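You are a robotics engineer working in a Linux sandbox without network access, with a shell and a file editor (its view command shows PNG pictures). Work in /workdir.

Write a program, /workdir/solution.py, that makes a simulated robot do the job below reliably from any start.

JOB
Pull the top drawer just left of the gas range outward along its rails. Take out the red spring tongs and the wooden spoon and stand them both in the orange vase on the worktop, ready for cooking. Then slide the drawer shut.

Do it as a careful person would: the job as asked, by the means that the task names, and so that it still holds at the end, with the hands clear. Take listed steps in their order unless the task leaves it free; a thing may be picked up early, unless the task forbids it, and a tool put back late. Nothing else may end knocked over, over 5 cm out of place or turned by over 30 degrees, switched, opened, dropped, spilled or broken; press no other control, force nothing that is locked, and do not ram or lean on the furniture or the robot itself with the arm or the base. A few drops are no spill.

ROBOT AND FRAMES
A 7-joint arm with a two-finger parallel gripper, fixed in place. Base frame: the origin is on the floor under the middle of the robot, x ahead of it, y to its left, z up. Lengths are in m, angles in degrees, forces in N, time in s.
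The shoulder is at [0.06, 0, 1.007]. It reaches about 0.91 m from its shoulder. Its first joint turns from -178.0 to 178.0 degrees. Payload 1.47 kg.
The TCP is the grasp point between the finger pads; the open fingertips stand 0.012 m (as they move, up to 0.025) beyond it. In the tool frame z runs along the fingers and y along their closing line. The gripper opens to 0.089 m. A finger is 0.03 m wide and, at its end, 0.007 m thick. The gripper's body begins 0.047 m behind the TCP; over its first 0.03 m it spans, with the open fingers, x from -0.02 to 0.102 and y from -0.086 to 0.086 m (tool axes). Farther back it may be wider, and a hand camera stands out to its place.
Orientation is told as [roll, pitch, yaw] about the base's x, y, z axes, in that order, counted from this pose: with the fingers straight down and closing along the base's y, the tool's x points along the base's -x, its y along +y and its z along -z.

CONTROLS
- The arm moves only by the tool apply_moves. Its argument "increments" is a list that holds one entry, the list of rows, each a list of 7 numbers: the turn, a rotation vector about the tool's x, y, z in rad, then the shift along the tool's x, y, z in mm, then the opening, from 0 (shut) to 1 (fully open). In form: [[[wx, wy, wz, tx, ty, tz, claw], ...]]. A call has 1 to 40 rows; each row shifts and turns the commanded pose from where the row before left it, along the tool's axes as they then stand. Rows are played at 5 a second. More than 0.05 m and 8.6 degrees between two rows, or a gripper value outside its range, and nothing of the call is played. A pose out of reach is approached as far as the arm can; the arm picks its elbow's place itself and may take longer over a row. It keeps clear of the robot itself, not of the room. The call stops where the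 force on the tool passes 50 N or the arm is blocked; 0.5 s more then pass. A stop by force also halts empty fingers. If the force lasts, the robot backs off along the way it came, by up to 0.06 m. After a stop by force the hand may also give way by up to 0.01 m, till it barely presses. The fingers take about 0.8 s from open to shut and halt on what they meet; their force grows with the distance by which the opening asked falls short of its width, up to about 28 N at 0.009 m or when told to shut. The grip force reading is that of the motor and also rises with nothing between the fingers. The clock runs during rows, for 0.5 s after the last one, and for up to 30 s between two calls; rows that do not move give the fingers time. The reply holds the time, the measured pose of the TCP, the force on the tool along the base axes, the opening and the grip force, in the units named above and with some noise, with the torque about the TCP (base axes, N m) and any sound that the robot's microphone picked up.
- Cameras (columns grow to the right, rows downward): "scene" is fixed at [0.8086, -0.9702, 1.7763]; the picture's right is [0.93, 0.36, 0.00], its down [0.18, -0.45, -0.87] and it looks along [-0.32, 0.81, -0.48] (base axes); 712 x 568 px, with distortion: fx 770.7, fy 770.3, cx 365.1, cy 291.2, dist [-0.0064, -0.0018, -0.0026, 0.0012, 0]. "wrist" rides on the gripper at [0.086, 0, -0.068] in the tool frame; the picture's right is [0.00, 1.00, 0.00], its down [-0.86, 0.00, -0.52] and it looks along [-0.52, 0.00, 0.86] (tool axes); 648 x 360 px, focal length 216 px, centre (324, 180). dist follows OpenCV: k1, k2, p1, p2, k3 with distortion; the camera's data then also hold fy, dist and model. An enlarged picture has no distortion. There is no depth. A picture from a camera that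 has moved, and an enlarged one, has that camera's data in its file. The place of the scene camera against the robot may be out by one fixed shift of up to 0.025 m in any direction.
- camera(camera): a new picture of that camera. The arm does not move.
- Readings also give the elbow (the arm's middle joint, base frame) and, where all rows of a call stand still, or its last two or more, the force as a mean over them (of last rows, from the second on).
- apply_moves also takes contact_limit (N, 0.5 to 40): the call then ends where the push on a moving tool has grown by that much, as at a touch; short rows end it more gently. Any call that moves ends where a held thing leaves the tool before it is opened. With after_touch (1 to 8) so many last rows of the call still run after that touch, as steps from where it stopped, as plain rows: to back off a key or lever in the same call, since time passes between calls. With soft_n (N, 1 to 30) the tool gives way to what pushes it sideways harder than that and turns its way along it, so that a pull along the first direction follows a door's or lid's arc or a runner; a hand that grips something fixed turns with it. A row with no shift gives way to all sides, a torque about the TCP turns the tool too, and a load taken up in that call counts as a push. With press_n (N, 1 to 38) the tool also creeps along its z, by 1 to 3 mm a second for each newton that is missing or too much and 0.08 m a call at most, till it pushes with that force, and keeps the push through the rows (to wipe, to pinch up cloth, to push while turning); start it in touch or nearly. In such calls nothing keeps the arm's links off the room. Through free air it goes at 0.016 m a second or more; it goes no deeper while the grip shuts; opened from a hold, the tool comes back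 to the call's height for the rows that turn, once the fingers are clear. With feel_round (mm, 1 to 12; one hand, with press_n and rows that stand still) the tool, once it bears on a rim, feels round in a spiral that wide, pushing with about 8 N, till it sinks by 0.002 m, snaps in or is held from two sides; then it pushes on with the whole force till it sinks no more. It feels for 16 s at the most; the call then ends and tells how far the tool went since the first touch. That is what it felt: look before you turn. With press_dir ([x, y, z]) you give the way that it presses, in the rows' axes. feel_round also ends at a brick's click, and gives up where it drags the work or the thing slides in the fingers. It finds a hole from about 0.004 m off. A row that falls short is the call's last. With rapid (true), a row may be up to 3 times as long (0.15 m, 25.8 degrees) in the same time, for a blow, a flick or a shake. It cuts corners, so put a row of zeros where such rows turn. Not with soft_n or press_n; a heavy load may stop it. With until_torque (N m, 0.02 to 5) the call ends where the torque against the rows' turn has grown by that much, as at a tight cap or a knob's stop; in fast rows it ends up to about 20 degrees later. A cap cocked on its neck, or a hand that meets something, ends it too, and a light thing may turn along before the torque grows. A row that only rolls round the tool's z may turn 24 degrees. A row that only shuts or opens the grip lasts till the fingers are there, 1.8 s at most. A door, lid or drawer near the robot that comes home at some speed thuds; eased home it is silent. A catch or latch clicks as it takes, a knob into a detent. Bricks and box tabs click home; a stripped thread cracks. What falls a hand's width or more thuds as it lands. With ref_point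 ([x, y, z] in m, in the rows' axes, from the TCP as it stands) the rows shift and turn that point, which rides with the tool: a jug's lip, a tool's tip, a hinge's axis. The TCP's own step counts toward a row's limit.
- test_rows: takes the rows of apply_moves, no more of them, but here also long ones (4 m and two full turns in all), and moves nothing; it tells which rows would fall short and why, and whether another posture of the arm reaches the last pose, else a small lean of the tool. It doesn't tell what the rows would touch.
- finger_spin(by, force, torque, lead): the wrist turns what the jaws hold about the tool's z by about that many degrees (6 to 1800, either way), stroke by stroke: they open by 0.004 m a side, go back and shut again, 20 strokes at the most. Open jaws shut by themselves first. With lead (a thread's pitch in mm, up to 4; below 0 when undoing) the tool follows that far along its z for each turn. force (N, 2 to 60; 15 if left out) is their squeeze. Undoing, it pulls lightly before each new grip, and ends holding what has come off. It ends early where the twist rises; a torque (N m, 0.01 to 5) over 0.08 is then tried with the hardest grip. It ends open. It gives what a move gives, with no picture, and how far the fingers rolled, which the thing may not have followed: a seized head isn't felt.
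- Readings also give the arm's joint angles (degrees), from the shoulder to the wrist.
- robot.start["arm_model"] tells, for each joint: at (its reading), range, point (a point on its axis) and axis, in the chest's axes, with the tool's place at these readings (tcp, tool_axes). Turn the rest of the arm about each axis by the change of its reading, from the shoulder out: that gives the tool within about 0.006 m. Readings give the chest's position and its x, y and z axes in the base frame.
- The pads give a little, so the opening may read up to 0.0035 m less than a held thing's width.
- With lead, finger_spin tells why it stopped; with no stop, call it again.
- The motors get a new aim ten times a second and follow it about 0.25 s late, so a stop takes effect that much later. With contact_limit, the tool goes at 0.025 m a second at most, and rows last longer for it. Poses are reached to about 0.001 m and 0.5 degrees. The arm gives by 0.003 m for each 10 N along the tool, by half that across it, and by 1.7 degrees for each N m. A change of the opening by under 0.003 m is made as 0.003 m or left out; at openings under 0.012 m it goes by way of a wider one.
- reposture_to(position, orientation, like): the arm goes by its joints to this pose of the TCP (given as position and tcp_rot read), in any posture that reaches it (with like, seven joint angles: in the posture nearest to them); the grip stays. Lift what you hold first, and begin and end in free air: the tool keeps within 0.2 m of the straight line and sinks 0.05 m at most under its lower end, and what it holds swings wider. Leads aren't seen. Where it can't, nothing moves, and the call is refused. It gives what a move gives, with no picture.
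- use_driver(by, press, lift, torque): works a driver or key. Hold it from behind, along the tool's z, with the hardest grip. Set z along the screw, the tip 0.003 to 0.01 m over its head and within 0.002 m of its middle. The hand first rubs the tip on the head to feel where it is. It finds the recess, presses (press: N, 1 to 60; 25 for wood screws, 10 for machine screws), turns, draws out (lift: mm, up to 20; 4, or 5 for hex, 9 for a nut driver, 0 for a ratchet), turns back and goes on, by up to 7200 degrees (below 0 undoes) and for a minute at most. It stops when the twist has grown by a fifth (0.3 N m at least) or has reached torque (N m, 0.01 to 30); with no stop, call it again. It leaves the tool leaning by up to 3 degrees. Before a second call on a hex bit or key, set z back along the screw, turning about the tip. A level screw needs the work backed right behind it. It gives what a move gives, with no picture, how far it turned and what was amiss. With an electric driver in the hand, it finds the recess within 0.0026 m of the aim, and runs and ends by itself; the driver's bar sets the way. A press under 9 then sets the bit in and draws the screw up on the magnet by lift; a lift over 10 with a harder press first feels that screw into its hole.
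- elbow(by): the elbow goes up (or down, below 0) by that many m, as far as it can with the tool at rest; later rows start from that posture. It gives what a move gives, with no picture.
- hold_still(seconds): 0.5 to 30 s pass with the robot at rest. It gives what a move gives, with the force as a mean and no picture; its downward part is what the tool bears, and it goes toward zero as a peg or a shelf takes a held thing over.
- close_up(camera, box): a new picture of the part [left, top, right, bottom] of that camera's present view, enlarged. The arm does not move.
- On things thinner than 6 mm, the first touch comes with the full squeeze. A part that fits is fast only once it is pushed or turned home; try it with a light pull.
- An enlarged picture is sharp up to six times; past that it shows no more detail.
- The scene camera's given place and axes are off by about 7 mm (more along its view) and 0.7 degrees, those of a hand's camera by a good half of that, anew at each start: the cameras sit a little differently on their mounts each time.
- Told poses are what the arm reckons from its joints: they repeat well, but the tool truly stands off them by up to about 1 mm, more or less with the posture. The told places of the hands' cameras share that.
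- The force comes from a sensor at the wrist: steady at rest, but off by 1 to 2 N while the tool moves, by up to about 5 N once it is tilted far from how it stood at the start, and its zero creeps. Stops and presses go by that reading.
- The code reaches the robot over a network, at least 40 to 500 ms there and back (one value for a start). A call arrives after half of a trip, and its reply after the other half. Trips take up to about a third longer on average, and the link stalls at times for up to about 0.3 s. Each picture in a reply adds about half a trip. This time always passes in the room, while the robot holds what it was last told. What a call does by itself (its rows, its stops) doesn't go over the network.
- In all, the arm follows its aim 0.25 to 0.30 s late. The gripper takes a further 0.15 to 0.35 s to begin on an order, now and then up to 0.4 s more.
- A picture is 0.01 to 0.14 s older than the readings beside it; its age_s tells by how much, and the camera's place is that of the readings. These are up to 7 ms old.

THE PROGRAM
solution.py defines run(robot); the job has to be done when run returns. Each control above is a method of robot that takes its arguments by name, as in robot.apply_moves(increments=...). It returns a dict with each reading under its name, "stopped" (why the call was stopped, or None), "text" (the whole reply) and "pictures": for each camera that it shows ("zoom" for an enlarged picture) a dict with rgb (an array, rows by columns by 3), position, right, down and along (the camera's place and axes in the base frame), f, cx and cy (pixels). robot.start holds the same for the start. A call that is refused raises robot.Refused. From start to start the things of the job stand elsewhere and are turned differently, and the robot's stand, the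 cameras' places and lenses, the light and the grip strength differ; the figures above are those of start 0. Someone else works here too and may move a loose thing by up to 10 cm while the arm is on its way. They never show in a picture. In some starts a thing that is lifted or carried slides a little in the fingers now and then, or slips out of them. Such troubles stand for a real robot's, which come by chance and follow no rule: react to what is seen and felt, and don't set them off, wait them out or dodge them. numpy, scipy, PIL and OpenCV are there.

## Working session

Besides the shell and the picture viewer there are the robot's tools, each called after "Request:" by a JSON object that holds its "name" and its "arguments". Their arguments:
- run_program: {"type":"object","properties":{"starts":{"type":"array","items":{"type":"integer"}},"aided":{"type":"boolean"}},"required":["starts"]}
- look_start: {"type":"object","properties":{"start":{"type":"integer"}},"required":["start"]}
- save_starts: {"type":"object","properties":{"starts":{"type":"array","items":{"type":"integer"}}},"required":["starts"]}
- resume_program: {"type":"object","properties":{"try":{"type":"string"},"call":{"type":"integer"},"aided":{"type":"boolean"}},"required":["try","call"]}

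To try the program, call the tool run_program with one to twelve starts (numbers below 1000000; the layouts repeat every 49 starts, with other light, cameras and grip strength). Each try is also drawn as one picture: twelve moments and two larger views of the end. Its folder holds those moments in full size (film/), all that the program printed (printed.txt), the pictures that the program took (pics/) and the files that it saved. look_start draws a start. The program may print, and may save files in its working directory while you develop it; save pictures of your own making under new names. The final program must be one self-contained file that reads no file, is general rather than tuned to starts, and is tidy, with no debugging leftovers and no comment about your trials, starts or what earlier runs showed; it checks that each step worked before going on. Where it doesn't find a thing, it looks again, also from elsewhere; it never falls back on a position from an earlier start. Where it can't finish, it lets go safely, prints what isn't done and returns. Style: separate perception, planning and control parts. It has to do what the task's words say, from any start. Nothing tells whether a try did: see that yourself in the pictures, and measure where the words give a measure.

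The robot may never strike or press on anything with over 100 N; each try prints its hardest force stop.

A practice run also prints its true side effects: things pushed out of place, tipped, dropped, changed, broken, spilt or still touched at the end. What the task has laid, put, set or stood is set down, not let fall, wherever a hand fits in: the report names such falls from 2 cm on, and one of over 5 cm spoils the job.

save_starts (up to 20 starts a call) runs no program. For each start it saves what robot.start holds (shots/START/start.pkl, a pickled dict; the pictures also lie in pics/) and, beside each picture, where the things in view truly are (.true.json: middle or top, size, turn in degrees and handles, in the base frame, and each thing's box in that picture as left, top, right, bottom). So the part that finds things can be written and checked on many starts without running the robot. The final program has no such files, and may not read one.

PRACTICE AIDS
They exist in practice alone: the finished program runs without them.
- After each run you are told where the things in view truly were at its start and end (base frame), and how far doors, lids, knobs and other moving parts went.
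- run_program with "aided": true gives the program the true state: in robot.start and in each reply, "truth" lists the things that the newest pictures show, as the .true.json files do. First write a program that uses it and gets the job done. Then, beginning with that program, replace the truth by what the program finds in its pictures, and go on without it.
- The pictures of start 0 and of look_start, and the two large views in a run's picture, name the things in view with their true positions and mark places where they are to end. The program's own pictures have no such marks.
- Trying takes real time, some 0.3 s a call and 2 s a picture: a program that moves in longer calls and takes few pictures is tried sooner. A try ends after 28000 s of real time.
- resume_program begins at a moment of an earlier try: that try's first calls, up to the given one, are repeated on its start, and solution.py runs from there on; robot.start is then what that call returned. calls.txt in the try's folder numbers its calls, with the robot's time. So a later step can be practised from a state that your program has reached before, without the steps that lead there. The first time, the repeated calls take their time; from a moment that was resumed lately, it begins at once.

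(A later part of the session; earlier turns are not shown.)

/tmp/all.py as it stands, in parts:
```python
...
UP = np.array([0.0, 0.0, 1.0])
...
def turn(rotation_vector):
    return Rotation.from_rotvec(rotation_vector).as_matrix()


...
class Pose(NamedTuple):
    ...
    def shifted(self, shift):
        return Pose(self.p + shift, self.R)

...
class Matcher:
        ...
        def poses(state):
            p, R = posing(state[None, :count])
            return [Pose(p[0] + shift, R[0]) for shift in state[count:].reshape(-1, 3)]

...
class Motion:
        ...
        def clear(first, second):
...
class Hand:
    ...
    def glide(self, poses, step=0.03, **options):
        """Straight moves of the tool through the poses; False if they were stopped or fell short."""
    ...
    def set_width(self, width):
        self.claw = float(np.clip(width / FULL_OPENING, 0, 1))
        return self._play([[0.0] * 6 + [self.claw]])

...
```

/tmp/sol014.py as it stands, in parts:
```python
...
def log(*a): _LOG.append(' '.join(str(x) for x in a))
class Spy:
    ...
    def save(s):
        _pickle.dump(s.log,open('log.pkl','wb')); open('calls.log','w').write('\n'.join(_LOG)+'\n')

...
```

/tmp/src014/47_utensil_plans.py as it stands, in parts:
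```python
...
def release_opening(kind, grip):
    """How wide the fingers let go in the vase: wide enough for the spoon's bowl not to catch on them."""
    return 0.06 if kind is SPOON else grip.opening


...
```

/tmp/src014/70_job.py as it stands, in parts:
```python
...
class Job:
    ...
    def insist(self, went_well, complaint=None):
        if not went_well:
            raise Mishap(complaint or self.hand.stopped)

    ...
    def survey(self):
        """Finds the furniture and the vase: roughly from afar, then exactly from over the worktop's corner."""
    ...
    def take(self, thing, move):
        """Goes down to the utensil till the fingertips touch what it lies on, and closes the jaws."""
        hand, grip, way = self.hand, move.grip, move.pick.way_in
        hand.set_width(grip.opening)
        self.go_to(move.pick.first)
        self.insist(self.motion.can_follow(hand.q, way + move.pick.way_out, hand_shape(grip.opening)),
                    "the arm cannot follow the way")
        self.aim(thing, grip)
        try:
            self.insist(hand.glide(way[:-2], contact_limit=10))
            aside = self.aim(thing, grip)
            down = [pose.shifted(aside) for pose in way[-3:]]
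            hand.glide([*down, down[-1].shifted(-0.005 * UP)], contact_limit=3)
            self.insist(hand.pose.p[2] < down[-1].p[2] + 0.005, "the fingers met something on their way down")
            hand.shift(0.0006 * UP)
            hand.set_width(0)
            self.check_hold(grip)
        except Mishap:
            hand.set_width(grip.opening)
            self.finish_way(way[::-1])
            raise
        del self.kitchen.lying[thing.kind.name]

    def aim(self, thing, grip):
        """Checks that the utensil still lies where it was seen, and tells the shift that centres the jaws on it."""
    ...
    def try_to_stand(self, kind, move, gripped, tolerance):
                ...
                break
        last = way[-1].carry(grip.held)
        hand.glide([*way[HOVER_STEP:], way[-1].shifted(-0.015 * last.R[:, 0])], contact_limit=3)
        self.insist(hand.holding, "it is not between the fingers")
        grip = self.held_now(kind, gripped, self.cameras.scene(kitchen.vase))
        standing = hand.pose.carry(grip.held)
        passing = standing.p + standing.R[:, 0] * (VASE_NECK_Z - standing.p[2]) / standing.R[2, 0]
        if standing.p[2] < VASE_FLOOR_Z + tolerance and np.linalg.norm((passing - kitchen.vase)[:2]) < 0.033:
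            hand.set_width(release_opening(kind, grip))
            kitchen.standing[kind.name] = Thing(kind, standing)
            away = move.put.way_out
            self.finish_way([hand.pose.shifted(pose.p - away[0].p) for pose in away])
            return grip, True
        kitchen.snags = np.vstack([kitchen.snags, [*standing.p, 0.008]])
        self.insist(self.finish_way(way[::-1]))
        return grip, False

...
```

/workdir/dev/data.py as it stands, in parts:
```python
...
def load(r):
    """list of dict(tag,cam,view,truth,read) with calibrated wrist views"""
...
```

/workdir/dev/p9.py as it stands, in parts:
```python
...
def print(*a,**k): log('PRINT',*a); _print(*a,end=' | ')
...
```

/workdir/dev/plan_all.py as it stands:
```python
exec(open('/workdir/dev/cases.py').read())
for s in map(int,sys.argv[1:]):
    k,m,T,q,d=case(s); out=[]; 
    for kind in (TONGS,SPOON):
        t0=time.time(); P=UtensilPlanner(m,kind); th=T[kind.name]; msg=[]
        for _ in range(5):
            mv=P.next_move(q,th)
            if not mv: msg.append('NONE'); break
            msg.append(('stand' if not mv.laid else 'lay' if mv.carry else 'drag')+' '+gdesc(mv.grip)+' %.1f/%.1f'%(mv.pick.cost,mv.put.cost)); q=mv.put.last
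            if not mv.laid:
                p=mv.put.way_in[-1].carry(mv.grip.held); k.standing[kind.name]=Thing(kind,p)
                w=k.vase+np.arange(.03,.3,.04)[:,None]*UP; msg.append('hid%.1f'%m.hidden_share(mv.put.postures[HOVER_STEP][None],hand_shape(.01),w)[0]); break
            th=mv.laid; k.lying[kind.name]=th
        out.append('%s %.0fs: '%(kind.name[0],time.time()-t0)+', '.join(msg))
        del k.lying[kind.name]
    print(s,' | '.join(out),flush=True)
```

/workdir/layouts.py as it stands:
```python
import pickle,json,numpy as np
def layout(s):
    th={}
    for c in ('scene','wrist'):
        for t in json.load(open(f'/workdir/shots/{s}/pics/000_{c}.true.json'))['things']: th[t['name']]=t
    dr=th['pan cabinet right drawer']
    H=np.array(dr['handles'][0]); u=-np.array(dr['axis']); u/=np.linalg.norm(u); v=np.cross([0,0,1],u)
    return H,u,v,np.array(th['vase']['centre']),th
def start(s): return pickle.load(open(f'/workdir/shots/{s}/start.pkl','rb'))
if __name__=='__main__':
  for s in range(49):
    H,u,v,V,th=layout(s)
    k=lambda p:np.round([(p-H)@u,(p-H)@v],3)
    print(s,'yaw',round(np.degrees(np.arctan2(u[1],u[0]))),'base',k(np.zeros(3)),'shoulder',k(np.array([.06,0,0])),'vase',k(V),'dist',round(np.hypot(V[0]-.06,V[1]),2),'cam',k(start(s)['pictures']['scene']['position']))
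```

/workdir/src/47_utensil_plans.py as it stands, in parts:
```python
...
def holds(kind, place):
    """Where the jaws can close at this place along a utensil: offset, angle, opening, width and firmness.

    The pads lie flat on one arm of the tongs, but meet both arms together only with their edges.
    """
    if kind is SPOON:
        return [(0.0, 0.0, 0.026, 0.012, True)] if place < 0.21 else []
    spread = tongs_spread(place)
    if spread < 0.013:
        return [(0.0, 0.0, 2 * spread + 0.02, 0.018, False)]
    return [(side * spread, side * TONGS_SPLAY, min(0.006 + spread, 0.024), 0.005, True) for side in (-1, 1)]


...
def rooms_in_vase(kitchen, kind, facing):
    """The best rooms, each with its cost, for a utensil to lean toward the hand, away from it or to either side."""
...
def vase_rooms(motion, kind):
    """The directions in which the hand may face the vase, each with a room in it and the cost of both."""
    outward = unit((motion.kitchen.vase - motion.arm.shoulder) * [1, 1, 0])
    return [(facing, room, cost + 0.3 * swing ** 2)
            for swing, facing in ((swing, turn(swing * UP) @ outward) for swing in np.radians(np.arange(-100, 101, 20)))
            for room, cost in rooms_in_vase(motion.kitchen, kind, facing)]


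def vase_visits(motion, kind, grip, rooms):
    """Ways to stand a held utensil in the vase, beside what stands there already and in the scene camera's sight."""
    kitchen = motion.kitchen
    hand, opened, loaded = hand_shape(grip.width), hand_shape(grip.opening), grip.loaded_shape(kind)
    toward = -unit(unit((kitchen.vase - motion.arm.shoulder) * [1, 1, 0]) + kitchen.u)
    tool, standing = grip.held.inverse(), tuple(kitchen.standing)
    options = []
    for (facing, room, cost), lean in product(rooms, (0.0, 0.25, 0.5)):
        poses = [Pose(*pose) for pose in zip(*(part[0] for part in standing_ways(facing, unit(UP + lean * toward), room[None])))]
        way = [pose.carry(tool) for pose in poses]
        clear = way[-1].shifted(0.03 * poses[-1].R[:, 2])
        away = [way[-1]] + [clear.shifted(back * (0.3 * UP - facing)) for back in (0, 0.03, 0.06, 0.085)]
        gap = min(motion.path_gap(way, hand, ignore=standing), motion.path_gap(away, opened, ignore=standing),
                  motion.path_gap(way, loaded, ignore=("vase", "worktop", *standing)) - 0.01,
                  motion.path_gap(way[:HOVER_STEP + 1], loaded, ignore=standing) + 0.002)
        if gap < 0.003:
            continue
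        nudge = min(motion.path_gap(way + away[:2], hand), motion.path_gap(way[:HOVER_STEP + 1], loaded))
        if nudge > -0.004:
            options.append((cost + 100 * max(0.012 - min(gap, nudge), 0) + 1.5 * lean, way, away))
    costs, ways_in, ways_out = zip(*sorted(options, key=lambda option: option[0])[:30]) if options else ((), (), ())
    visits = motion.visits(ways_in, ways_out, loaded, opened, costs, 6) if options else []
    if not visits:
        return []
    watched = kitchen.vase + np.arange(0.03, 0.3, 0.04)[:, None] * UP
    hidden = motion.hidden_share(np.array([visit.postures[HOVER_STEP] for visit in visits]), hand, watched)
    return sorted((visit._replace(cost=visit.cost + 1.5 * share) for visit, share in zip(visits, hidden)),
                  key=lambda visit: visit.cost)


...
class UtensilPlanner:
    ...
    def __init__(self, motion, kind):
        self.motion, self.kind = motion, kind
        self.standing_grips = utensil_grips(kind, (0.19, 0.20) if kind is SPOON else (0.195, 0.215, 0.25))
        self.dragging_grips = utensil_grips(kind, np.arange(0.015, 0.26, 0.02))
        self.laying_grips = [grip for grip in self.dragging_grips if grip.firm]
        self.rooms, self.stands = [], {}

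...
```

```bash
cd /workdir && ls runs | tail -14; grep -n "" runs/014_start59/calls.log | sed -n 1,110p | cut -c1-260
```

```text
013_start6
013_start7
014_start57
014_start59
014_start60
014_start61
014_start64
014_start65
014_start68
014_start70
014_start71
014_start72
014_start76
014_start77
1:> survey
2:  #3 repos t4  [0.4561, 0.1131, 1.2306] F [-0.3, 0.1, 0.0] w 0.0889 q [70, -15, -47, 84, -3, 100, -87] dq1   
3:  #4 repos t7  [0.6292, 0.0792, 1.1755] F [0.3, 0.0, 0.1] w 0.0889 q [54, 9, -56, 82, 17, 74, -32] dq5   
4:  #7 repos t10  [0.6342, 0.0323, 1.1418] F [0.0, -0.4, 0.4] w 0.0889 q [30, 5, -36, 90, 24, 68, -41] dq2   
5:< survey ('kitchen err', [-2, 1], np.float64(-0.05), 'vase', [2, 0], 'cam', [2, 0, 4, -1], 'scene', [-8, -12, 5])
6:> slide_once
7:  #10 apply t15  [0.6341, 0.0323, 1.1417] F [0.2, -0.1, 0.5] w 0.0359 q [31, 5, -37, 91, 24, 68, -41]    
8:  #11 repos t18  [0.5276, 0.2167, 0.9133] F [1.5, -1.1, -0.7] w 0.0359 q [28, 20, 18, 110, -57, 76, 22] dq1   
9:  #12 repos t19  [0.4897, 0.2472, 0.8433] F [2.1, -1.1, -0.3] w 0.0359 q [22, 25, 33, 127, -86, 77, 36] dq1   
10:  #13 repos t21  [0.5359, 0.1484, 0.8247] F [2.2, -1.4, -0.5] w 0.0359 q [16, 27, 26, 126, -87, 75, 34] dq1   
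11:  #14 apply t23  [0.5628, 0.1211, 0.8067] F [2.6, -1.1, -0.6] w 0.0359 q [14, 30, 23, 124, -92, 72, 35]    
12:  #15 apply t25  [0.5797, 0.1018, 0.7935] F [2.0, -1.3, -0.7] w 0.0359 q [12, 32, 20, 123, -95, 70, 36]  {'contact_limit': 8}  
13:  #16 apply t27  [0.5801, 0.1019, 0.793] F [-1.0, -0.8, -0.6] w 0.0121 q [12, 32, 20, 123, -95, 70, 36]    
14:  #17 apply t32  [0.2894, 0.1021, 0.794] F [11.7, -2.6, -0.5] w 0.0121 q [27, 12, 42, 159, -65, 76, 58]    
15:  #18 apply t34  [0.2895, 0.1021, 0.7941] F [2.3, -1.1, -0.5] w 0.0355 q [27, 12, 42, 159, -65, 76, 58]    
16:  #19 apply t36  [0.241, 0.148, 0.8242] F [2.0, -1.3, -0.5] w 0.0355 q [33, 9, 49, 154, -50, 82, 54]    
17:< slide_once goal 0.292 pull 0.287
18:> slide_once
19:  #20 apply t37  [0.2413, 0.148, 0.824] F [2.0, -1.2, -0.4] w 0.0355 q [33, 9, 49, 154, -50, 82, 54]    
20:  #21 repos t38  [0.2597, 0.1475, 0.8353] F [1.7, -1.1, -0.6] w 0.0355 q [27, -4, 47, 155, -43, 72, 30] dq6   
21:  #22 apply t40  [0.2804, 0.1214, 0.8128] F [1.9, -0.9, -0.6] w 0.0355 q [24, 0, 44, 158, -51, 68, 34]    
22:  #23 apply t42  [0.2941, 0.1032, 0.7955] F [-0.6, -0.1, 0.5] w 0.0355 q [21, 3, 41, 160, -59, 66, 37]  {'contact_limit': 8}  
23:  #24 apply t43  [0.2932, 0.1021, 0.7933] F [-2.8, -0.6, -0.7] w 0.0121 q [21, 3, 40, 160, -59, 64, 37]    
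24:  #25 apply t46  [0.1908, 0.1021, 0.7936] F [9.8, -1.6, -0.6] w 0.0121 q [34, -3, 52, 165, -36, 66, 41]    
25:  #26 apply t48  [0.1908, 0.1021, 0.7936] F [1.7, -1.1, -0.5] w 0.0355 q [34, -3, 52, 165, -36, 66, 41]    
26:  #27 apply t49  [0.152, 0.1482, 0.8342] F [1.9, -1.0, -0.4] w 0.0355 q [39, -7, 56, 156, -24, 77, 35]    
27:< slide_once goal 0.390 pull 0.385
28:> track_vase
29:< track_vase (np.float64(0.003), [2, 0])
30:  #29 apply t52  [0.1521, 0.1479, 0.8348] F [1.6, -1.2, -0.5] w 0.0889 q [39, -7, 56, 156, -23, 77, 35]    
31:> look_over
32:  #30 repos t54  [0.2003, 0.3089, 0.9161] F [0.5, -0.8, -0.7] w 0.0889 q [32, -16, 47, 139, -16, 66, 45] dq1   
33:  #31 repos t56  [0.3724, 0.1523, 0.9449] F [0.4, -0.5, -0.3] w 0.0889 q [29, -24, 9, 146, -22, 58, 110] dq2   
34:< look_over ('FOUND', ['floor', 'pull 0.395 true 0.392', 'ton [0, -5, -2] tilt0 at [-0.17, -0.06, 0.11, -0.12]', 'woo [1, -2, -1] tilt0 at [-0.25, 0.02, 0.05, 0.02]', 'tur [-2, -3, -3] tilt0 at [-0.26, 0.11, 0.06, 0.11]'])
35:> carry_out ('tongs', 'drag L95 t-0 c1 r0', 'cost 0.9 0.9')
36:  #33 apply t62 cpu3 [0.3723, 0.1526, 0.9449] F [0.5, -0.4, -0.2] w 0.0199 q [29, -24, 9, 146, -22, 58, 110]    
37:  #34 repos t64  [0.4406, 0.295, 1.0986] F [0.0, 0.0, 0.8] w 0.0199 q [53, -27, -17, 139, 18, 28, 51] dq0   
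38:  #35 repos t67  [0.5715, 0.1983, 1.1962] F [1.0, -0.4, 0.8] w 0.0199 q [78, -31, -44, 131, 57, -3, -8] dq0   
39:  #36 repos t69  [0.5983, 0.0552, 1.0378] F [1.0, -0.7, 0.6] w 0.0199 q [100, -33, -71, 124, 98, -32, -67] dq2   
40:  #37 repos t71  [0.4258, 0.032, 0.8907] F [-0.3, -0.1, 0.1] w 0.0199 q [125, -42, -95, 117, 134, -67, -123] dq3   
41:> aim
42:< aim [0, 2, 0]
43:  #39 apply t78  [0.4264, 0.0319, 0.7876] F [-0.5, 0.2, 3.4] w 0.0199 q [133, -48, -108, 123, 122, -56, -115]  {'contact_limit': 10} STOP stopped in row 7: the force on the tool changed by as much as was asked; the commanded pose now lies on the ro 
44:  #40 apply t79  [0.4263, 0.0317, 0.7875] F [0.0, 0.4, 1.3] w 0.0199 q [133, -48, -108, 123, 122, -56, -115]    
45:  #41 apply t81  [0.4262, 0.0322, 0.8912] F [-0.6, 0.0, 0.1] w 0.0199 q [125, -43, -94, 118, 133, -68, -122]    
46:< carry_out RAISES stopped in row 7: the force on the tool changed by as much as was asked; the commanded pose now lies on the row's line, as far along as the tool got
47:PRINT The tongs: stopped in row 7: the force on the tool changed by as much as was asked; the commanded pose now lies on the row's line, as far along as the tool got
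48:> track_vase
49:< track_vase (np.float64(0.072), [4, -1])
50:  #43 apply t84  [0.426, 0.0321, 0.8905] F [-0.3, -0.2, 0.0] w 0.0889 q [125, -43, -94, 118, 132, -68, -122]    
51:> look_over
52:  #44 repos t86  [0.3446, 0.1302, 0.9929] F [0.5, -0.7, 0.0] w 0.0889 q [78, -14, -28, 129, 147, -62, -84] dq2   
53:< look_over ('FOUND', ['floor', 'pull 0.394 true 0.392', 'woo [3, -2, -2] tilt0 at [-0.25, 0.02, 0.05, 0.02]', 'tur [-1, -2, -4] tilt0 at [-0.26, 0.11, 0.06, 0.11]', 'ton [1, -3, -3] tilt0 at [-0.17, -0.06, 0.11, -0.12]'])
54:> carry_out ('tongs', 'drag L95 t-0 c1 r0', 'cost 1.2 1.2')
55:  #46 apply t92 cpu3 [0.3447, 0.1304, 0.9934] F [0.5, -0.6, -0.2] w 0.0199 q [78, -14, -28, 129, 147, -62, -84]    
56:  #47 repos t94  [0.544, 0.1734, 1.1141] F [1.1, -1.0, 0.6] w 0.0199 q [79, -24, -38, 130, 98, -26, -48] dq3   
57:  #48 repos t96  [0.5473, 0.2433, 1.1776] F [0.1, 0.3, 0.8] w 0.0199 q [85, -35, -52, 132, 45, 7, -9] dq0   
58:  #49 repos t99  [0.4723, 0.2147, 1.0577] F [-0.5, 0.4, 0.9] w 0.0199 q [89, -47, -64, 134, -6, 42, 30] dq0   
59:  #50 repos t101  [0.4511, 0.0297, 0.8903] F [-0.2, -0.1, 0.1] w 0.0199 q [92, -56, -76, 135, -56, 76, 67] dq1   
60:> aim
61:< aim [0, 0, 0]
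62:  #52 apply t108  [0.4525, 0.0322, 0.781] F [-1.0, -1.1, 2.2] w 0.0199 q [100, -57, -95, 139, -71, 62, 72]  {'contact_limit': 10} STOP stopped in row 8: the force on the tool changed by as much as was asked; the commanded pose now lies on the ro 
63:  #53 apply t108  [0.4525, 0.0322, 0.7811] F [-0.7, -1.3, 1.9] w 0.0199 q [100, -57, -95, 139, -70, 62, 72]    
64:  #54 apply t111  [0.4512, 0.0307, 0.8905] F [-0.2, -0.1, -0.1] w 0.0199 q [92, -56, -76, 135, -56, 75, 66]    
65:< carry_out RAISES stopped in row 8: the force on the tool changed by as much as was asked; the commanded pose now lies on the row's line, as far along as the tool got
66:PRINT The tongs: stopped in row 8: the force on the tool changed by as much as was asked; the commanded pose now lies on the row's line, as far along as the tool got
67:> track_vase
68:< track_vase (np.float64(0.0), [4, -1])
69:  #56 apply t113  [0.4512, 0.0307, 0.8906] F [-0.3, 0.0, 0.0] w 0.0889 q [92, -56, -76, 135, -56, 75, 66]    
70:> look_over
71:  #57 repos t116  [0.3663, 0.1523, 0.9448] F [0.6, -0.7, -0.3] w 0.0889 q [93, -35, -46, 143, -48, 76, 132] dq6   
72:< look_over ('FOUND', ['floor', 'pull 0.396 true 0.392', 'woo [2, -2, -2] tilt0 at [-0.25, 0.02, 0.05, 0.02]', 'tur [-3, -2, -4] tilt0 at [-0.26, 0.11, 0.06, 0.11]', 'ton [0, -6, -1] tilt0 at [-0.17, -0.06, 0.11, -0.12]'])
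73:> carry_out ('tongs', 'drag L135 t-20 c-1 r0', 'cost 1.2 1.2')
74:  #59 apply t121 cpu3 [0.3665, 0.1521, 0.9448] F [0.4, -0.6, -0.2] w 0.0242 q [93, -35, -46, 143, -48, 76, 132]    
75:  #60 repos t124  [0.4142, 0.1307, 0.9447] F [0.2, -0.8, -0.2] w 0.0242 q [92, -40, -54, 142, -54, 72, 69] dq0   
76:  #61 repos t126  [0.4572, 0.1, 0.9372] F [0.5, -0.6, -0.2] w 0.0242 q [94, -46, -63, 140, -62, 69, 6] dq3   
77:  #62 repos t128  [0.4931, 0.0657, 0.9227] F [0.3, -0.5, -0.1] w 0.0242 q [90, -44, -70, 139, -65, 59, -59] dq3   
78:  #63 repos t130  [0.5209, 0.028, 0.8999] F [0.2, -0.6, -0.1] w 0.0242 q [90, -52, -78, 138, -74, 58, -120] dq0   
79:> aim
80:< aim [0, 2, 0]
81:  #65 apply t138  [0.5497, 0.0283, 0.796] F [0.3, -0.6, 0.0] w 0.0242 q [107, -53, -102, 133, -89, 49, -112]  {'contact_limit': 10}  
82:> aim
83:< aim [0, 1, 0]
84:  #67 apply t141  [0.551, 0.0285, 0.761] F [0.3, -0.7, 0.5] w 0.0242 q [111, -56, -108, 132, -95, 47, -108]  {'contact_limit': 3} STOP stopped in row 4: the force on the tool changed by as much as was asked; the commanded pose now lies on the ro 
85:  #68 apply t142  [0.551, 0.0287, 0.761] F [0.6, -0.7, 0.4] w 0.0242 q [111, -56, -108, 132, -95, 47, -108]    
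86:  #69 apply t144  [0.5502, 0.0292, 0.7621] F [0.3, -0.5, 0.0] w 0.0039 q [111, -56, -108, 132, -95, 47, -108]    
87:> drag
88:  #70 apply t151  [0.407, 0.0567, 0.7628] F [0.3, -0.4, -1.1] w 0.0039 q [89, -48, -97, 158, -103, 40, -108]  {'contact_limit': 8}  
89:  #71 apply t152  [0.4069, 0.0566, 0.7636] F [0.4, -0.5, 0.1] w 0.0242 q [89, -48, -97, 158, -103, 40, -108]    
90:  #72 apply t156  [0.4071, 0.0559, 0.9004] F [0.1, -0.5, 0.0] w 0.0242 q [69, -57, -59, 159, -67, 56, -130]    
91:> track_vase
92:< track_vase (np.float64(0.0), [4, -1])
93:  #74 apply t159  [0.4072, 0.056, 0.9] F [0.3, -0.4, 0.1] w 0.0885 q [69, -57, -59, 159, -67, 56, -130]    
94:> look_over
95:  #75 repos t161  [0.4244, 0.0808, 0.957] F [-0.6, -0.2, 0.0] w 0.0885 q [79, -36, -63, 132, -22, 70, -90] dq1   
96:< look_over ('FOUND', ['floor', 'pull 0.394 true 0.392', 'woo [5, 2, 1] tilt0 at [-0.25, 0.02, 0.05, 0.02]', 'tur [-2, 2, 1] tilt0 at [-0.26, 0.11, 0.06, 0.11]', 'ton [1, 1, -1] tilt0 at [-0.31, -0.06, -0.03, -0.06]'])
97:> carry_out ('tongs', 'stand L195 t-10 c1 r0', 'cost -0.0 0.3')
98:  #77 apply t167 cpu4 [0.4244, 0.0808, 0.9571] F [-0.6, 0.0, 0.2] w 0.0242 q [79, -36, -63, 132, -22, 70, -90]    
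99:  #78 repos t169  [0.4532, 0.0804, 0.9665] F [-0.3, 0.0, 0.0] w 0.0242 q [46, -23, -34, 138, -12, 53, -43] dq2   
100:  #79 repos t171  [0.4722, 0.0657, 0.898] F [0.2, -0.3, 0.2] w 0.0242 q [18, -11, -8, 144, -4, 37, 6] dq0   
101:> aim
102:< aim [0, -4, 0]
103:  #81 apply t178  [0.4715, 0.0651, 0.7962] F [-0.1, -0.2, 0.2] w 0.0242 q [18, 4, -8, 149, 0, 17, 3]  {'contact_limit': 10}  
104:> aim
105:< aim [0, -4, 0]
106:  #83 apply t181  [0.4726, 0.0617, 0.7596] F [-0.1, -0.3, 0.7] w 0.0242 q [16, 11, -7, 149, 4, 10, 0]  {'contact_limit': 3} STOP stopped in row 4: the force on the tool changed by as much as was asked; the commanded pose now lies on the ro 
107:  #84 apply t182  [0.4725, 0.0618, 0.7596] F [0.1, -0.5, 0.3] w 0.0242 q [16, 11, -7, 149, 4, 10, 0]    
108:  #85 apply t184  [0.4724, 0.062, 0.7599] F [-0.1, 0.7, 0.3] w 0.0039 q [16, 11, -7, 149, 4, 10, 0]    
109:> lift
110:  #86 apply t195  [0.4716, 0.0658, 1.0027] F [0.0, -0.3, -1.3] w 0.0039 q [17, -19, -7, 133, -4, 56, 7]  {'contact_limit': 10}  
```

```bash
cd /workdir && ls runs/014_start59/pics | head -40
```

```text
000_scene.json
000_scene.png
000_wrist.json
000_wrist.png
001_scene.json
001_scene.png
002_wrist.json
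002_wrist.png
006_wrist.json
006_wrist.png
007_wrist.json
007_wrist.png
009_wrist.json
009_wrist.png
010_wrist.json
010_wrist.png
035_zoom.json
035_zoom.png
040_wrist.json
040_wrist.png
048_wrist.json
048_wrist.png
053_zoom.json
053_zoom.png
057_wrist.json
057_wrist.png
065_wrist.json
065_wrist.png
070_zoom.json
070_zoom.png
074_wrist.json
074_wrist.png
082_wrist.json
082_wrist.png
085_wrist.json
085_wrist.png
093_zoom.json
093_zoom.png
097_wrist.json
097_wrist.png
```

```bash
cd /workdir && python3 -c "
from PIL import Image
ims=[Image.open(f'runs/014_start59/pics/{n}_wrist.png') for n in ('048','065','082','085')]
W=Image.new('RGB',(1296,720))
for i,im in enumerate(ims): W.paste(im,((i%2)*648,(i//2)*360))
W.save('/tmp/v/a.png')"
```

```text
(no output)
```

View /tmp/v/a.png

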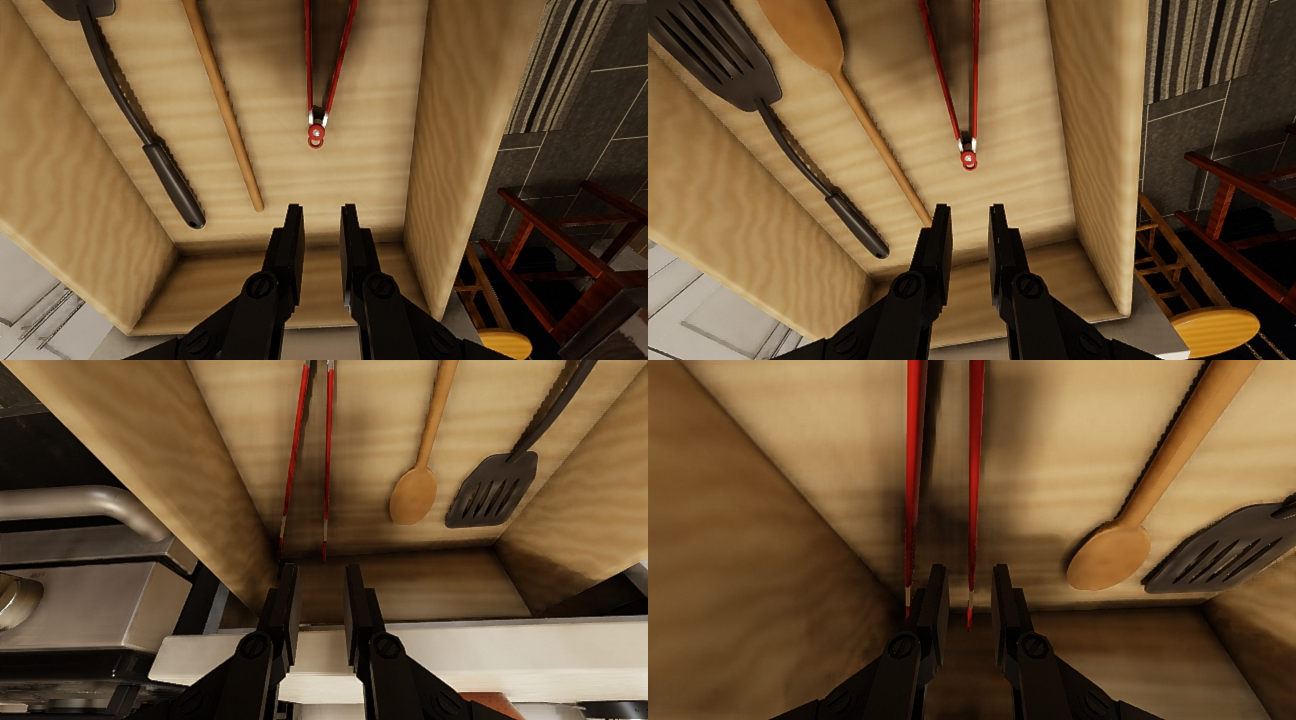

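```bash
cd /workdir && python3 - <<'E'
import re
def sub(f,a,b):
    s=open(f).read(); assert s.count(a)==1,(f,a,s.count(a)); open(f,'w').write(s.replace(a,b))
P='src/47_utensil_plans.py'; J='src/70_job.py'
sub(P,'''    if spread < 0.013:
        return [(0.0, 0.0, 2 * spread + 0.02, 0.018, False)]''','''    if spread < 0.016:
        return [(0.0, 0.0, 2 * spread + 0.024, 0.018, False)]''')
sub(P,'''        clear = way[-1].shifted(0.03 * poses[-1].R[:, 2])
        away = [way[-1]] + [clear.shifted(back * (0.3 * UP - facing)) for back in (0, 0.03, 0.06, 0.085)]''',
'''        clear = way[-1].shifted(0.035 * poses[-1].R[:, 2])
        away = [way[-1]] + [clear.shifted(rise * UP - back * facing)
                            for back, rise in ((0, 0), (0.03, 0), (0.055, 0), (0.08, 0.02))]''')
sub(P,'''    return [(facing, room, cost + 0.3 * swing ** 2)
            for swing, facing in ((swing, turn(swing * UP) @ outward) for swing in np.radians(np.arange(-100, 101, 20)))
            for room, cost in rooms_in_vase(motion.kitchen, kind, facing)]''',
'''    rooms = []
    for swing in np.radians(np.arange(-100, 101, 20)):
        facing = turn(swing * UP) @ outward
        rooms += [(facing, room, cost + 0.3 * swing ** 2) for room, cost in rooms_in_vase(motion.kitchen, kind, facing)]
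    least = min(cost for _, _, cost in rooms)
    return [(facing, room, cost - least) for facing, room, cost in rooms]''')
sub(P,'(0.195, 0.215, 0.25)','(0.195, 0.205, 0.25)')
sub(J,'hand.set_width(release_opening(kind, grip))','hand.set_width(grip.opening)')
sub(J,'''        self.aim(thing, grip)
        try:
            self.insist(hand.glide(way[:-2], contact_limit=10))
            aside = self.aim(thing, grip)
            down = [pose.shifted(aside) for pose in way[-3:]]''','''        self.aim(thing, grip)
        above = sum(pose.p[2] > way[-1].p[2] + 0.03 for pose in way)
        try:
            self.insist(hand.glide(way[:above], contact_limit=10))
            aside = self.aim(thing, grip)
            down = [pose.shifted(aside) for pose in way[above - 1:]]''')
E
cat dev/survey.json; python3 - <<'E'
import json
S=json.load(open('/workdir/dev/survey.json')); print(sorted(map(int,S)))
E
cat dev/survey.py; cat dev/lib.py
```

```text
{"44": {"pull": 0.2028, "tongs": [0.247, -0.143, 167], "wooden spoon": [0.258, 0.01, 1], "turner": [0.233, 0.11, 0]}, "13": {"pull": 0.1569, "tongs": [0.361, -0.075, 0], "wooden spoon": [0.355, 0.02, 0], "turner": [0.355, 0.11, 0]}, "14": {"pull": 0.2568, "tongs": [0.301, -0.085, 172], "wooden spoon": [0.289, 0.02, 0], "turner": [0.289, 0.11, 0]}, "18": {"pull": 0.2599, "tongs": [0.278, -0.087, 179], "wooden spoon": [0.262, -0.021, 0], "turner": [0.262, 0.069, 0]}, "26": {"pull": 0.2488, "tongs": [0.293, -0.074, 13], "wooden spoon": [0.351, 0.02, 0], "turner": [0.351, 0.11, 0]}, "0": {"pull": 0.361, "tongs": [0.331, -0.111, 183], "wooden spoon": [0.262, -0.02, 0], "turner": [0.262, 0.071, 0]}, "1": {"pull": 0.3853, "tongs": [0.332, -0.12, 187], "wooden spoon": [0.23, 0.02, 0], "turner": [0.23, 0.11, 0]}, "17": {"pull": 0.2714, "tongs":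 [0.247, -0.152, 176], "wooden spoon": [0.252, 0.003, 191], "turner": [0.296, 0.111, 0]}, "20": {"pull": 0.265, "tongs": [0.291, -0.118, 1], "wooden spoon": [0.232, -0.026, 186], "turner": [0.262, 0.069, 0]}, "24": {"pull": 0.2893, "tongs": [0.35, -0.095, 163], "wooden spoon": [0.279, 0.026, 3], "turner": [0.331, 0.11, 0]}, "25": {"pull": 0.2917, "tongs": [0.269, -0.109, 0], "wooden spoon": [0.263, -0.013, 0], "turner": [0.262, 0.076, 0]}, "3": {"pull": 0.3881, "tongs": [0.368, -0.101, 190], "wooden spoon": [0.311, 0.01, 175], "turner": [0.316, 0.111, 0]}, "34": {"pull": 0.296, "tongs": [0.264, -0.122, 8], "wooden spoon": [0.336, 0.021, 0], "turner": [0.336, 0.111, 0]}, "4": {"pull": 0.3396, "tongs": [0.242, -0.074, 0], "wooden spoon": [0.236, 0.021, 0], "turner": [0.236, 0.111, 0]}, "41": {"pull": 0.2495, "tongs": [0.236, -0.118, 177], "wooden spoon": [0.262, -0.02, 0], "turner": [0.262, 0.07, 0]}, "45": {"pull": 0.3891, "tongs": [0.376, -0.058, 2], "wooden spoon": [0.245, 0.021, 0], "turner": [0.245, 0.111, 0]}}[0, 1, 3, 4, 13, 14, 17, 18, 20, 24, 25, 26, 34, 41, 44, 45]
import sys,glob,pickle,numpy as np,json,os
sys.path.insert(0,'/workdir')
from layouts import *
def survey():
    out={}
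    for r in sorted(glob.glob('/workdir/runs/*/log.pkl')):
        run=r.split('/')[-2]
        if not 8<=int(run[:3])<=14: continue
        s=int(run.split('start')[1]); L=pickle.load(open(r,'rb')); H,u,v,V,_=layout(s%49); T={}
        for c in L:
            tr={t['name']:t for t in c[2].get('truth',[])}
            if 'pan cabinet right drawer' in tr and c[0]=='camera':
                now=tr['pan cabinet right drawer']['now']; T['pull']=now
                for n in ('tongs','wooden spoon','turner'):
                    if n in tr:
                        t=tr[n]; p=np.array(t['centre'])-H
                        T[n]=(round(p@u+now,3),round(p@v,3),round((t['yaw']-np.degrees(np.arctan2(u[1],u[0]))+90)%360-90))
        out[s]=T
    return out
if __name__=='__main__':
    S=survey(); json.dump(S,open('/workdir/dev/survey.json','w'))
    for s in sorted(S): print(s,*[f'{k[:5]} '+(str(tuple(float(x) for x in v)) if k!='pull' else str(v)) for k,v in S[s].items()])
import sys,glob,pickle,os,json
sys.path.insert(0,'/workdir')
_src=''.join(open(f).read() for f in sorted(glob.glob('/workdir/src/*.py')))
exec(compile(_src,'/tmp/all.py','exec'))
open('/tmp/all.py','w').write(_src)
from layouts import layout, start as start_of
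def true_kitchen(s):
    H,u,v,V,_=layout(s%49); return Kitchen([H[0],H[1],np.arctan2(u[1],u[0])],np.array([V[0],V[1],WORKTOP_Z]))
def pics(run):
    L=pickle.load(open(f'/workdir/runs/{run}/log.pkl','rb')); T={}; out=[]; last={}
    for n,(c,kw,rep) in enumerate(L):
        for t in rep.get('truth',[]) or []: T[t['name']]=t
        last={**last,**rep}
        for name,p in (rep.get('pictures') or {}).items():
            out.append((n,name,p,last,dict(T)))
    return out
def save(name,im): cv2.imwrite(name,np.ascontiguousarray(im[...,::-1]) if im.ndim==3 else im)
def tagged(run):
    """pictures of a run with the TAG that preceded them: (tag,cam,picture,readings,truth,n)"""
    tags=[l.split()[1] for l in open(f'/workdir/runs/{run}/calls.log') if l.startswith('TAG')]
    P=[p for p in pics(run) if p[0]>0]
    return tags,P
def tool_of(st):
    R=Rotation.from_euler('xyz',st['tcp_rot'],degrees=True).as_matrix()@FINGERS_DOWN; return Pose(np.array(st['position']),R)
def gam(im,g=.6): return (255*(np.asarray(im)/255)**g).astype(np.uint8)
def grid(ims,cols):
    h=max(i.shape[0] for i in ims); w=max(i.shape[1] for i in ims); ims=[np.pad(i,((0,h-i.shape[0]),(0,w-i.shape[1]),(0,0))) for i in ims]
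    ims+=[ims[0]*0]*(-len(ims)%cols); return np.vstack([np.hstack(ims[i:i+cols]) for i in range(0,len(ims),cols)])
```

```bash
cd /workdir && cat > dev/survey.py <<'E'
import sys,glob,pickle,numpy as np,json,os
sys.path.insert(0,'/workdir')
from layouts import *
out={int(k):v for k,v in json.load(open('/workdir/dev/survey.json')).items()}
for r in sorted(glob.glob('/workdir/runs/*/log.pkl')):
    run=r.split('/')[-2]; s=int(run.split('start')[1])%49
    if int(run[:3])<12 or 'turner' in out.get(s,{}): continue
    L=pickle.load(open(r,'rb')); H,u,v,V,_=layout(s); T={}
    for c in L:
        tr={t['name']:t for t in c[2].get('truth',[]) or []}
        if 'pan cabinet right drawer' in tr and c[0]=='camera':
            now=tr['pan cabinet right drawer']['now']; T['pull']=max(now,T.get('pull',0))
            for n in ('tongs','wooden spoon','turner'):
                if n in tr and n not in T and now>.14:
                    t=tr[n]; p=np.array(t['centre'])-H
                    T[n]=(round(p@u+now,3),round(p@v,3),round((t['yaw']-np.degrees(np.arctan2(u[1],u[0]))+90)%360-90))
    if len(T)==4: out[s]=T
json.dump(out,open('/workdir/dev/survey.json','w'))
for s in sorted(out): print(s,*[f'{k[:3]} '+(str([float(x) for x in v]) if k!='pull' else '%.3f'%v) for k,v in out[s].items()])
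E
python3 dev/survey.py
export OMP_NUM_THREADS=1; (python3 dev/plan_all.py 13 14 18 26 37 > /tmp/pa1.txt 2>&1 &  python3 dev/plan_all.py 41 43 44 20 17 24 25 34 > /tmp/pa2.txt 2>&1; wait); cat /tmp/pa1.txt /tmp/pa2.txt
```

```text
0 pul 0.361 ton [0.331, -0.111, 183.0] woo [0.262, -0.02, 0.0] tur [0.262, 0.071, 0.0]
1 pul 0.385 ton [0.332, -0.12, 187.0] woo [0.23, 0.02, 0.0] tur [0.23, 0.11, 0.0]
2 pul 0.381 ton [0.305, -0.074, 0.0] woo [0.33, 0.023, 183.0] tur [0.299, 0.111, 0.0]
3 pul 0.388 ton [0.368, -0.101, 190.0] woo [0.311, 0.01, 175.0] tur [0.316, 0.111, 0.0]
4 pul 0.340 ton [0.242, -0.074, 0.0] woo [0.236, 0.021, 0.0] tur [0.236, 0.111, 0.0]
5 pul 0.385 ton [0.25, -0.083, 4.0] woo [0.285, 0.003, 178.0] tur [0.31, 0.111, 0.0]
6 pul 0.388 ton [0.338, -0.074, 0.0] woo [0.332, 0.021, 0.0] tur [0.332, 0.111, 0.0]
7 pul 0.386 ton [0.268, -0.11, 0.0] woo [0.26, -0.034, 186.0] tur [0.262, 0.075, 0.0]
8 pul 0.381 ton [0.351, -0.088, 199.0] woo [0.354, 0.021, 0.0] tur [0.354, 0.111, 0.0]
10 pul 0.392 ton [0.375, -0.081, -13.0] woo [0.293, 0.021, 0.0] tur [0.293, 0.111, 0.0]
11 pul 0.390 ton [0.265, -0.146, 170.0] woo [0.291, 0.021, 0.0] tur [0.291, 0.11, 0.0]
12 pul 0.386 ton [0.34, -0.074, 0.0] woo [0.349, -0.001, 177.0] tur [0.334, 0.111, 0.0]
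13 pul 0.157 ton [0.361, -0.075, 0.0] woo [0.355, 0.02, 0.0] tur [0.355, 0.11, 0.0]
14 pul 0.257 ton [0.301, -0.085, 172.0] woo [0.289, 0.02, 0.0] tur [0.289, 0.11, 0.0]
15 pul 0.386 ton [0.21, -0.111, 157.0] woo [0.356, 0.021, 0.0] tur [0.356, 0.111, 0.0]
16 pul 0.387 ton [0.363, -0.051, 175.0] woo [0.327, 0.021, 0.0] tur [0.326, 0.11, 0.0]
17 pul 0.271 ton [0.247, -0.152, 176.0] woo [0.252, 0.003, 191.0] tur [0.296, 0.111, 0.0]
18 pul 0.260 ton [0.278, -0.087, 179.0] woo [0.262, -0.021, 0.0] tur [0.262, 0.069, 0.0]
19 pul 0.382 ton [0.276, -0.102, 11.0] woo [0.332, 0.021, 0.0] tur [0.332, 0.111, 0.0]
20 pul 0.265 ton [0.291, -0.118, 1.0] woo [0.232, -0.026, 186.0] tur [0.262, 0.069, 0.0]
21 pul 0.373 ton [0.3, -0.109, 14.0] woo [0.323, 0.021, 0.0] tur [0.323, 0.111, 0.0]
22 pul 0.386 ton [0.307, -0.079, 163.0] woo [0.337, 0.021, 0.0] tur [0.337, 0.111, 0.0]
23 pul 0.387 ton [0.243, -0.068, -4.0] woo [0.351, 0.021, 0.0] tur [0.351, 0.111, 0.0]
24 pul 0.289 ton [0.35, -0.095, 163.0] woo [0.279, 0.026, 3.0] tur [0.331, 0.11, 0.0]
25 pul 0.292 ton [0.269, -0.109, 0.0] woo [0.263, -0.013, 0.0] tur [0.262, 0.076, 0.0]
26 pul 0.249 ton [0.293, -0.074, 13.0] woo [0.351, 0.02, 0.0] tur [0.351, 0.11, 0.0]
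27 pul 0.389 ton [0.304, -0.097, -5.0] woo [0.242, 0.021, 0.0] tur [0.242, 0.111, 0.0]
28 pul 0.390 ton [0.291, -0.042, 0.0] woo [0.308, 0.021, 0.0] tur [0.308, 0.11, 0.0]
34 pul 0.296 ton [0.264, -0.122, 8.0] woo [0.336, 0.021, 0.0] tur [0.336, 0.111, 0.0]
37 pul 0.240 ton [0.324, -0.066, -2.0] woo [0.338, 0.021, 0.0] tur [0.338, 0.111, 0.0]
41 pul 0.249 ton [0.236, -0.118, 177.0] woo [0.262, -0.02, 0.0] tur [0.262, 0.07, 0.0]
43 pul 0.295 ton [0.372, -0.089, -6.0] woo [0.357, 0.021, 0.0] tur [0.356, 0.11, 0.0]
44 pul 0.203 ton [0.247, -0.143, 167.0] woo [0.258, 0.01, 1.0] tur [0.233, 0.11, 0.0]
45 pul 0.389 ton [0.376, -0.058, 2.0] woo [0.245, 0.021, 0.0] tur [0.245, 0.111, 0.0]
13 t 2s: NONE | w 0s: NONE
14 t 8s: stand L205 y26 t30 c1 r0 3.3/1.2, hid0.0 | w 11s: lay L75 y0 t-20 c-1 r0 3.6/-0.0, stand L200 y0 t-0 c1 r0 -0.0/0.9, hid0.0
18 t 3s: stand L205 y26 t20 c1 r12 1.7/0.0, hid0.0 | w 16s: drag L55 y0 t-0 c1 r0 4.1/4.1, lay L115 y0 t-10 c-1 r0 3.4/0.7, stand L200 y0 t-0 c1 r0 -0.0/1.5, hid0.0
26 t 13s: lay L115 y17 t-30 c-1 r24 3.5/-0.0, stand L195 y-25 t-0 c-1 r0 -0.0/1.0, hid0.1 | w 13s: lay L15 y0 t-20 c-1 r0 5.0/-0.0, stand L200 y0 t-10 c1 r0 -0.0/2.2, hid0.0
37 t 3s: NONE | w 6s: lay L35 y0 t-20 c-1 r0 2.0/-0.0, stand L200 y0 t-0 c-1 r0 -0.0/0.0, hid0.0
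41 t 8s: stand L205 y-26 t-0 c1 r0 4.7/0.7, hid0.0 | w 11s: drag L55 y0 t10 c1 r0 5.4/5.4, lay L135 y0 t-20 c-1 r0 4.1/-0.0, stand L200 y0 t-0 c-1 r0 -0.0/1.6, hid0.0
43 t 3s: NONE | w 9s: lay L15 y0 t-0 c-1 r0 1.2/0.0, stand L200 y0 t-0 c-1 r0 -0.0/0.3, hid0.0
44 t 3s: NONE | w 0s: NONE
20 t 3s: NONE | w 2s: stand L190 y0 t-0 c1 r0 2.7/1.0, hid0.0
17 t 3s: stand L195 y-25 t10 c1 r24 1.3/0.7, hid0.0 | w 4s: stand L200 y0 t10 c1 r0 1.4/1.3, hid0.0
24 t 14s: stand L250 y31 t10 c1 r0 1.4/0.7, hid0.0 | w 13s: drag L75 y0 t-10 c1 r0 1.6/1.6, lay L95 y0 t-10 c1 r0 1.6/-0.0, stand L200 y0 t-0 c1 r0 -0.0/1.4, hid0.0
25 t 13s: drag L155 y21 t-20 c-1 r12 1.9/1.9, lay L135 y19 t-10 c-1 r0 1.9/-0.0, stand L195 y25 t-20 c1 r0 0.0/1.0, hid0.0 | w 15s: drag L115 y0 t-0 c-1 r0 0.8/0.8, lay L95 y0 t-10 c1 r0 1.8/-0.0, stand L200 y0 t-10 c1 r0 0.0/0.6, hid0.0
34 t 7s: drag L135 y19 t-10 c-1 r24 1.9/1.9, lay L135 y19 t-0 c-1 r0 1.9/0.0, stand L195 y25 t-0 c-1 r0 -0.0/0.7, hid0.0 | w 11s: lay L55 y0 t-20 c-1 r0 1.9/-0.0, stand L200 y0 t-0 c-1 r0 -0.0/1.1, hid0.0
```

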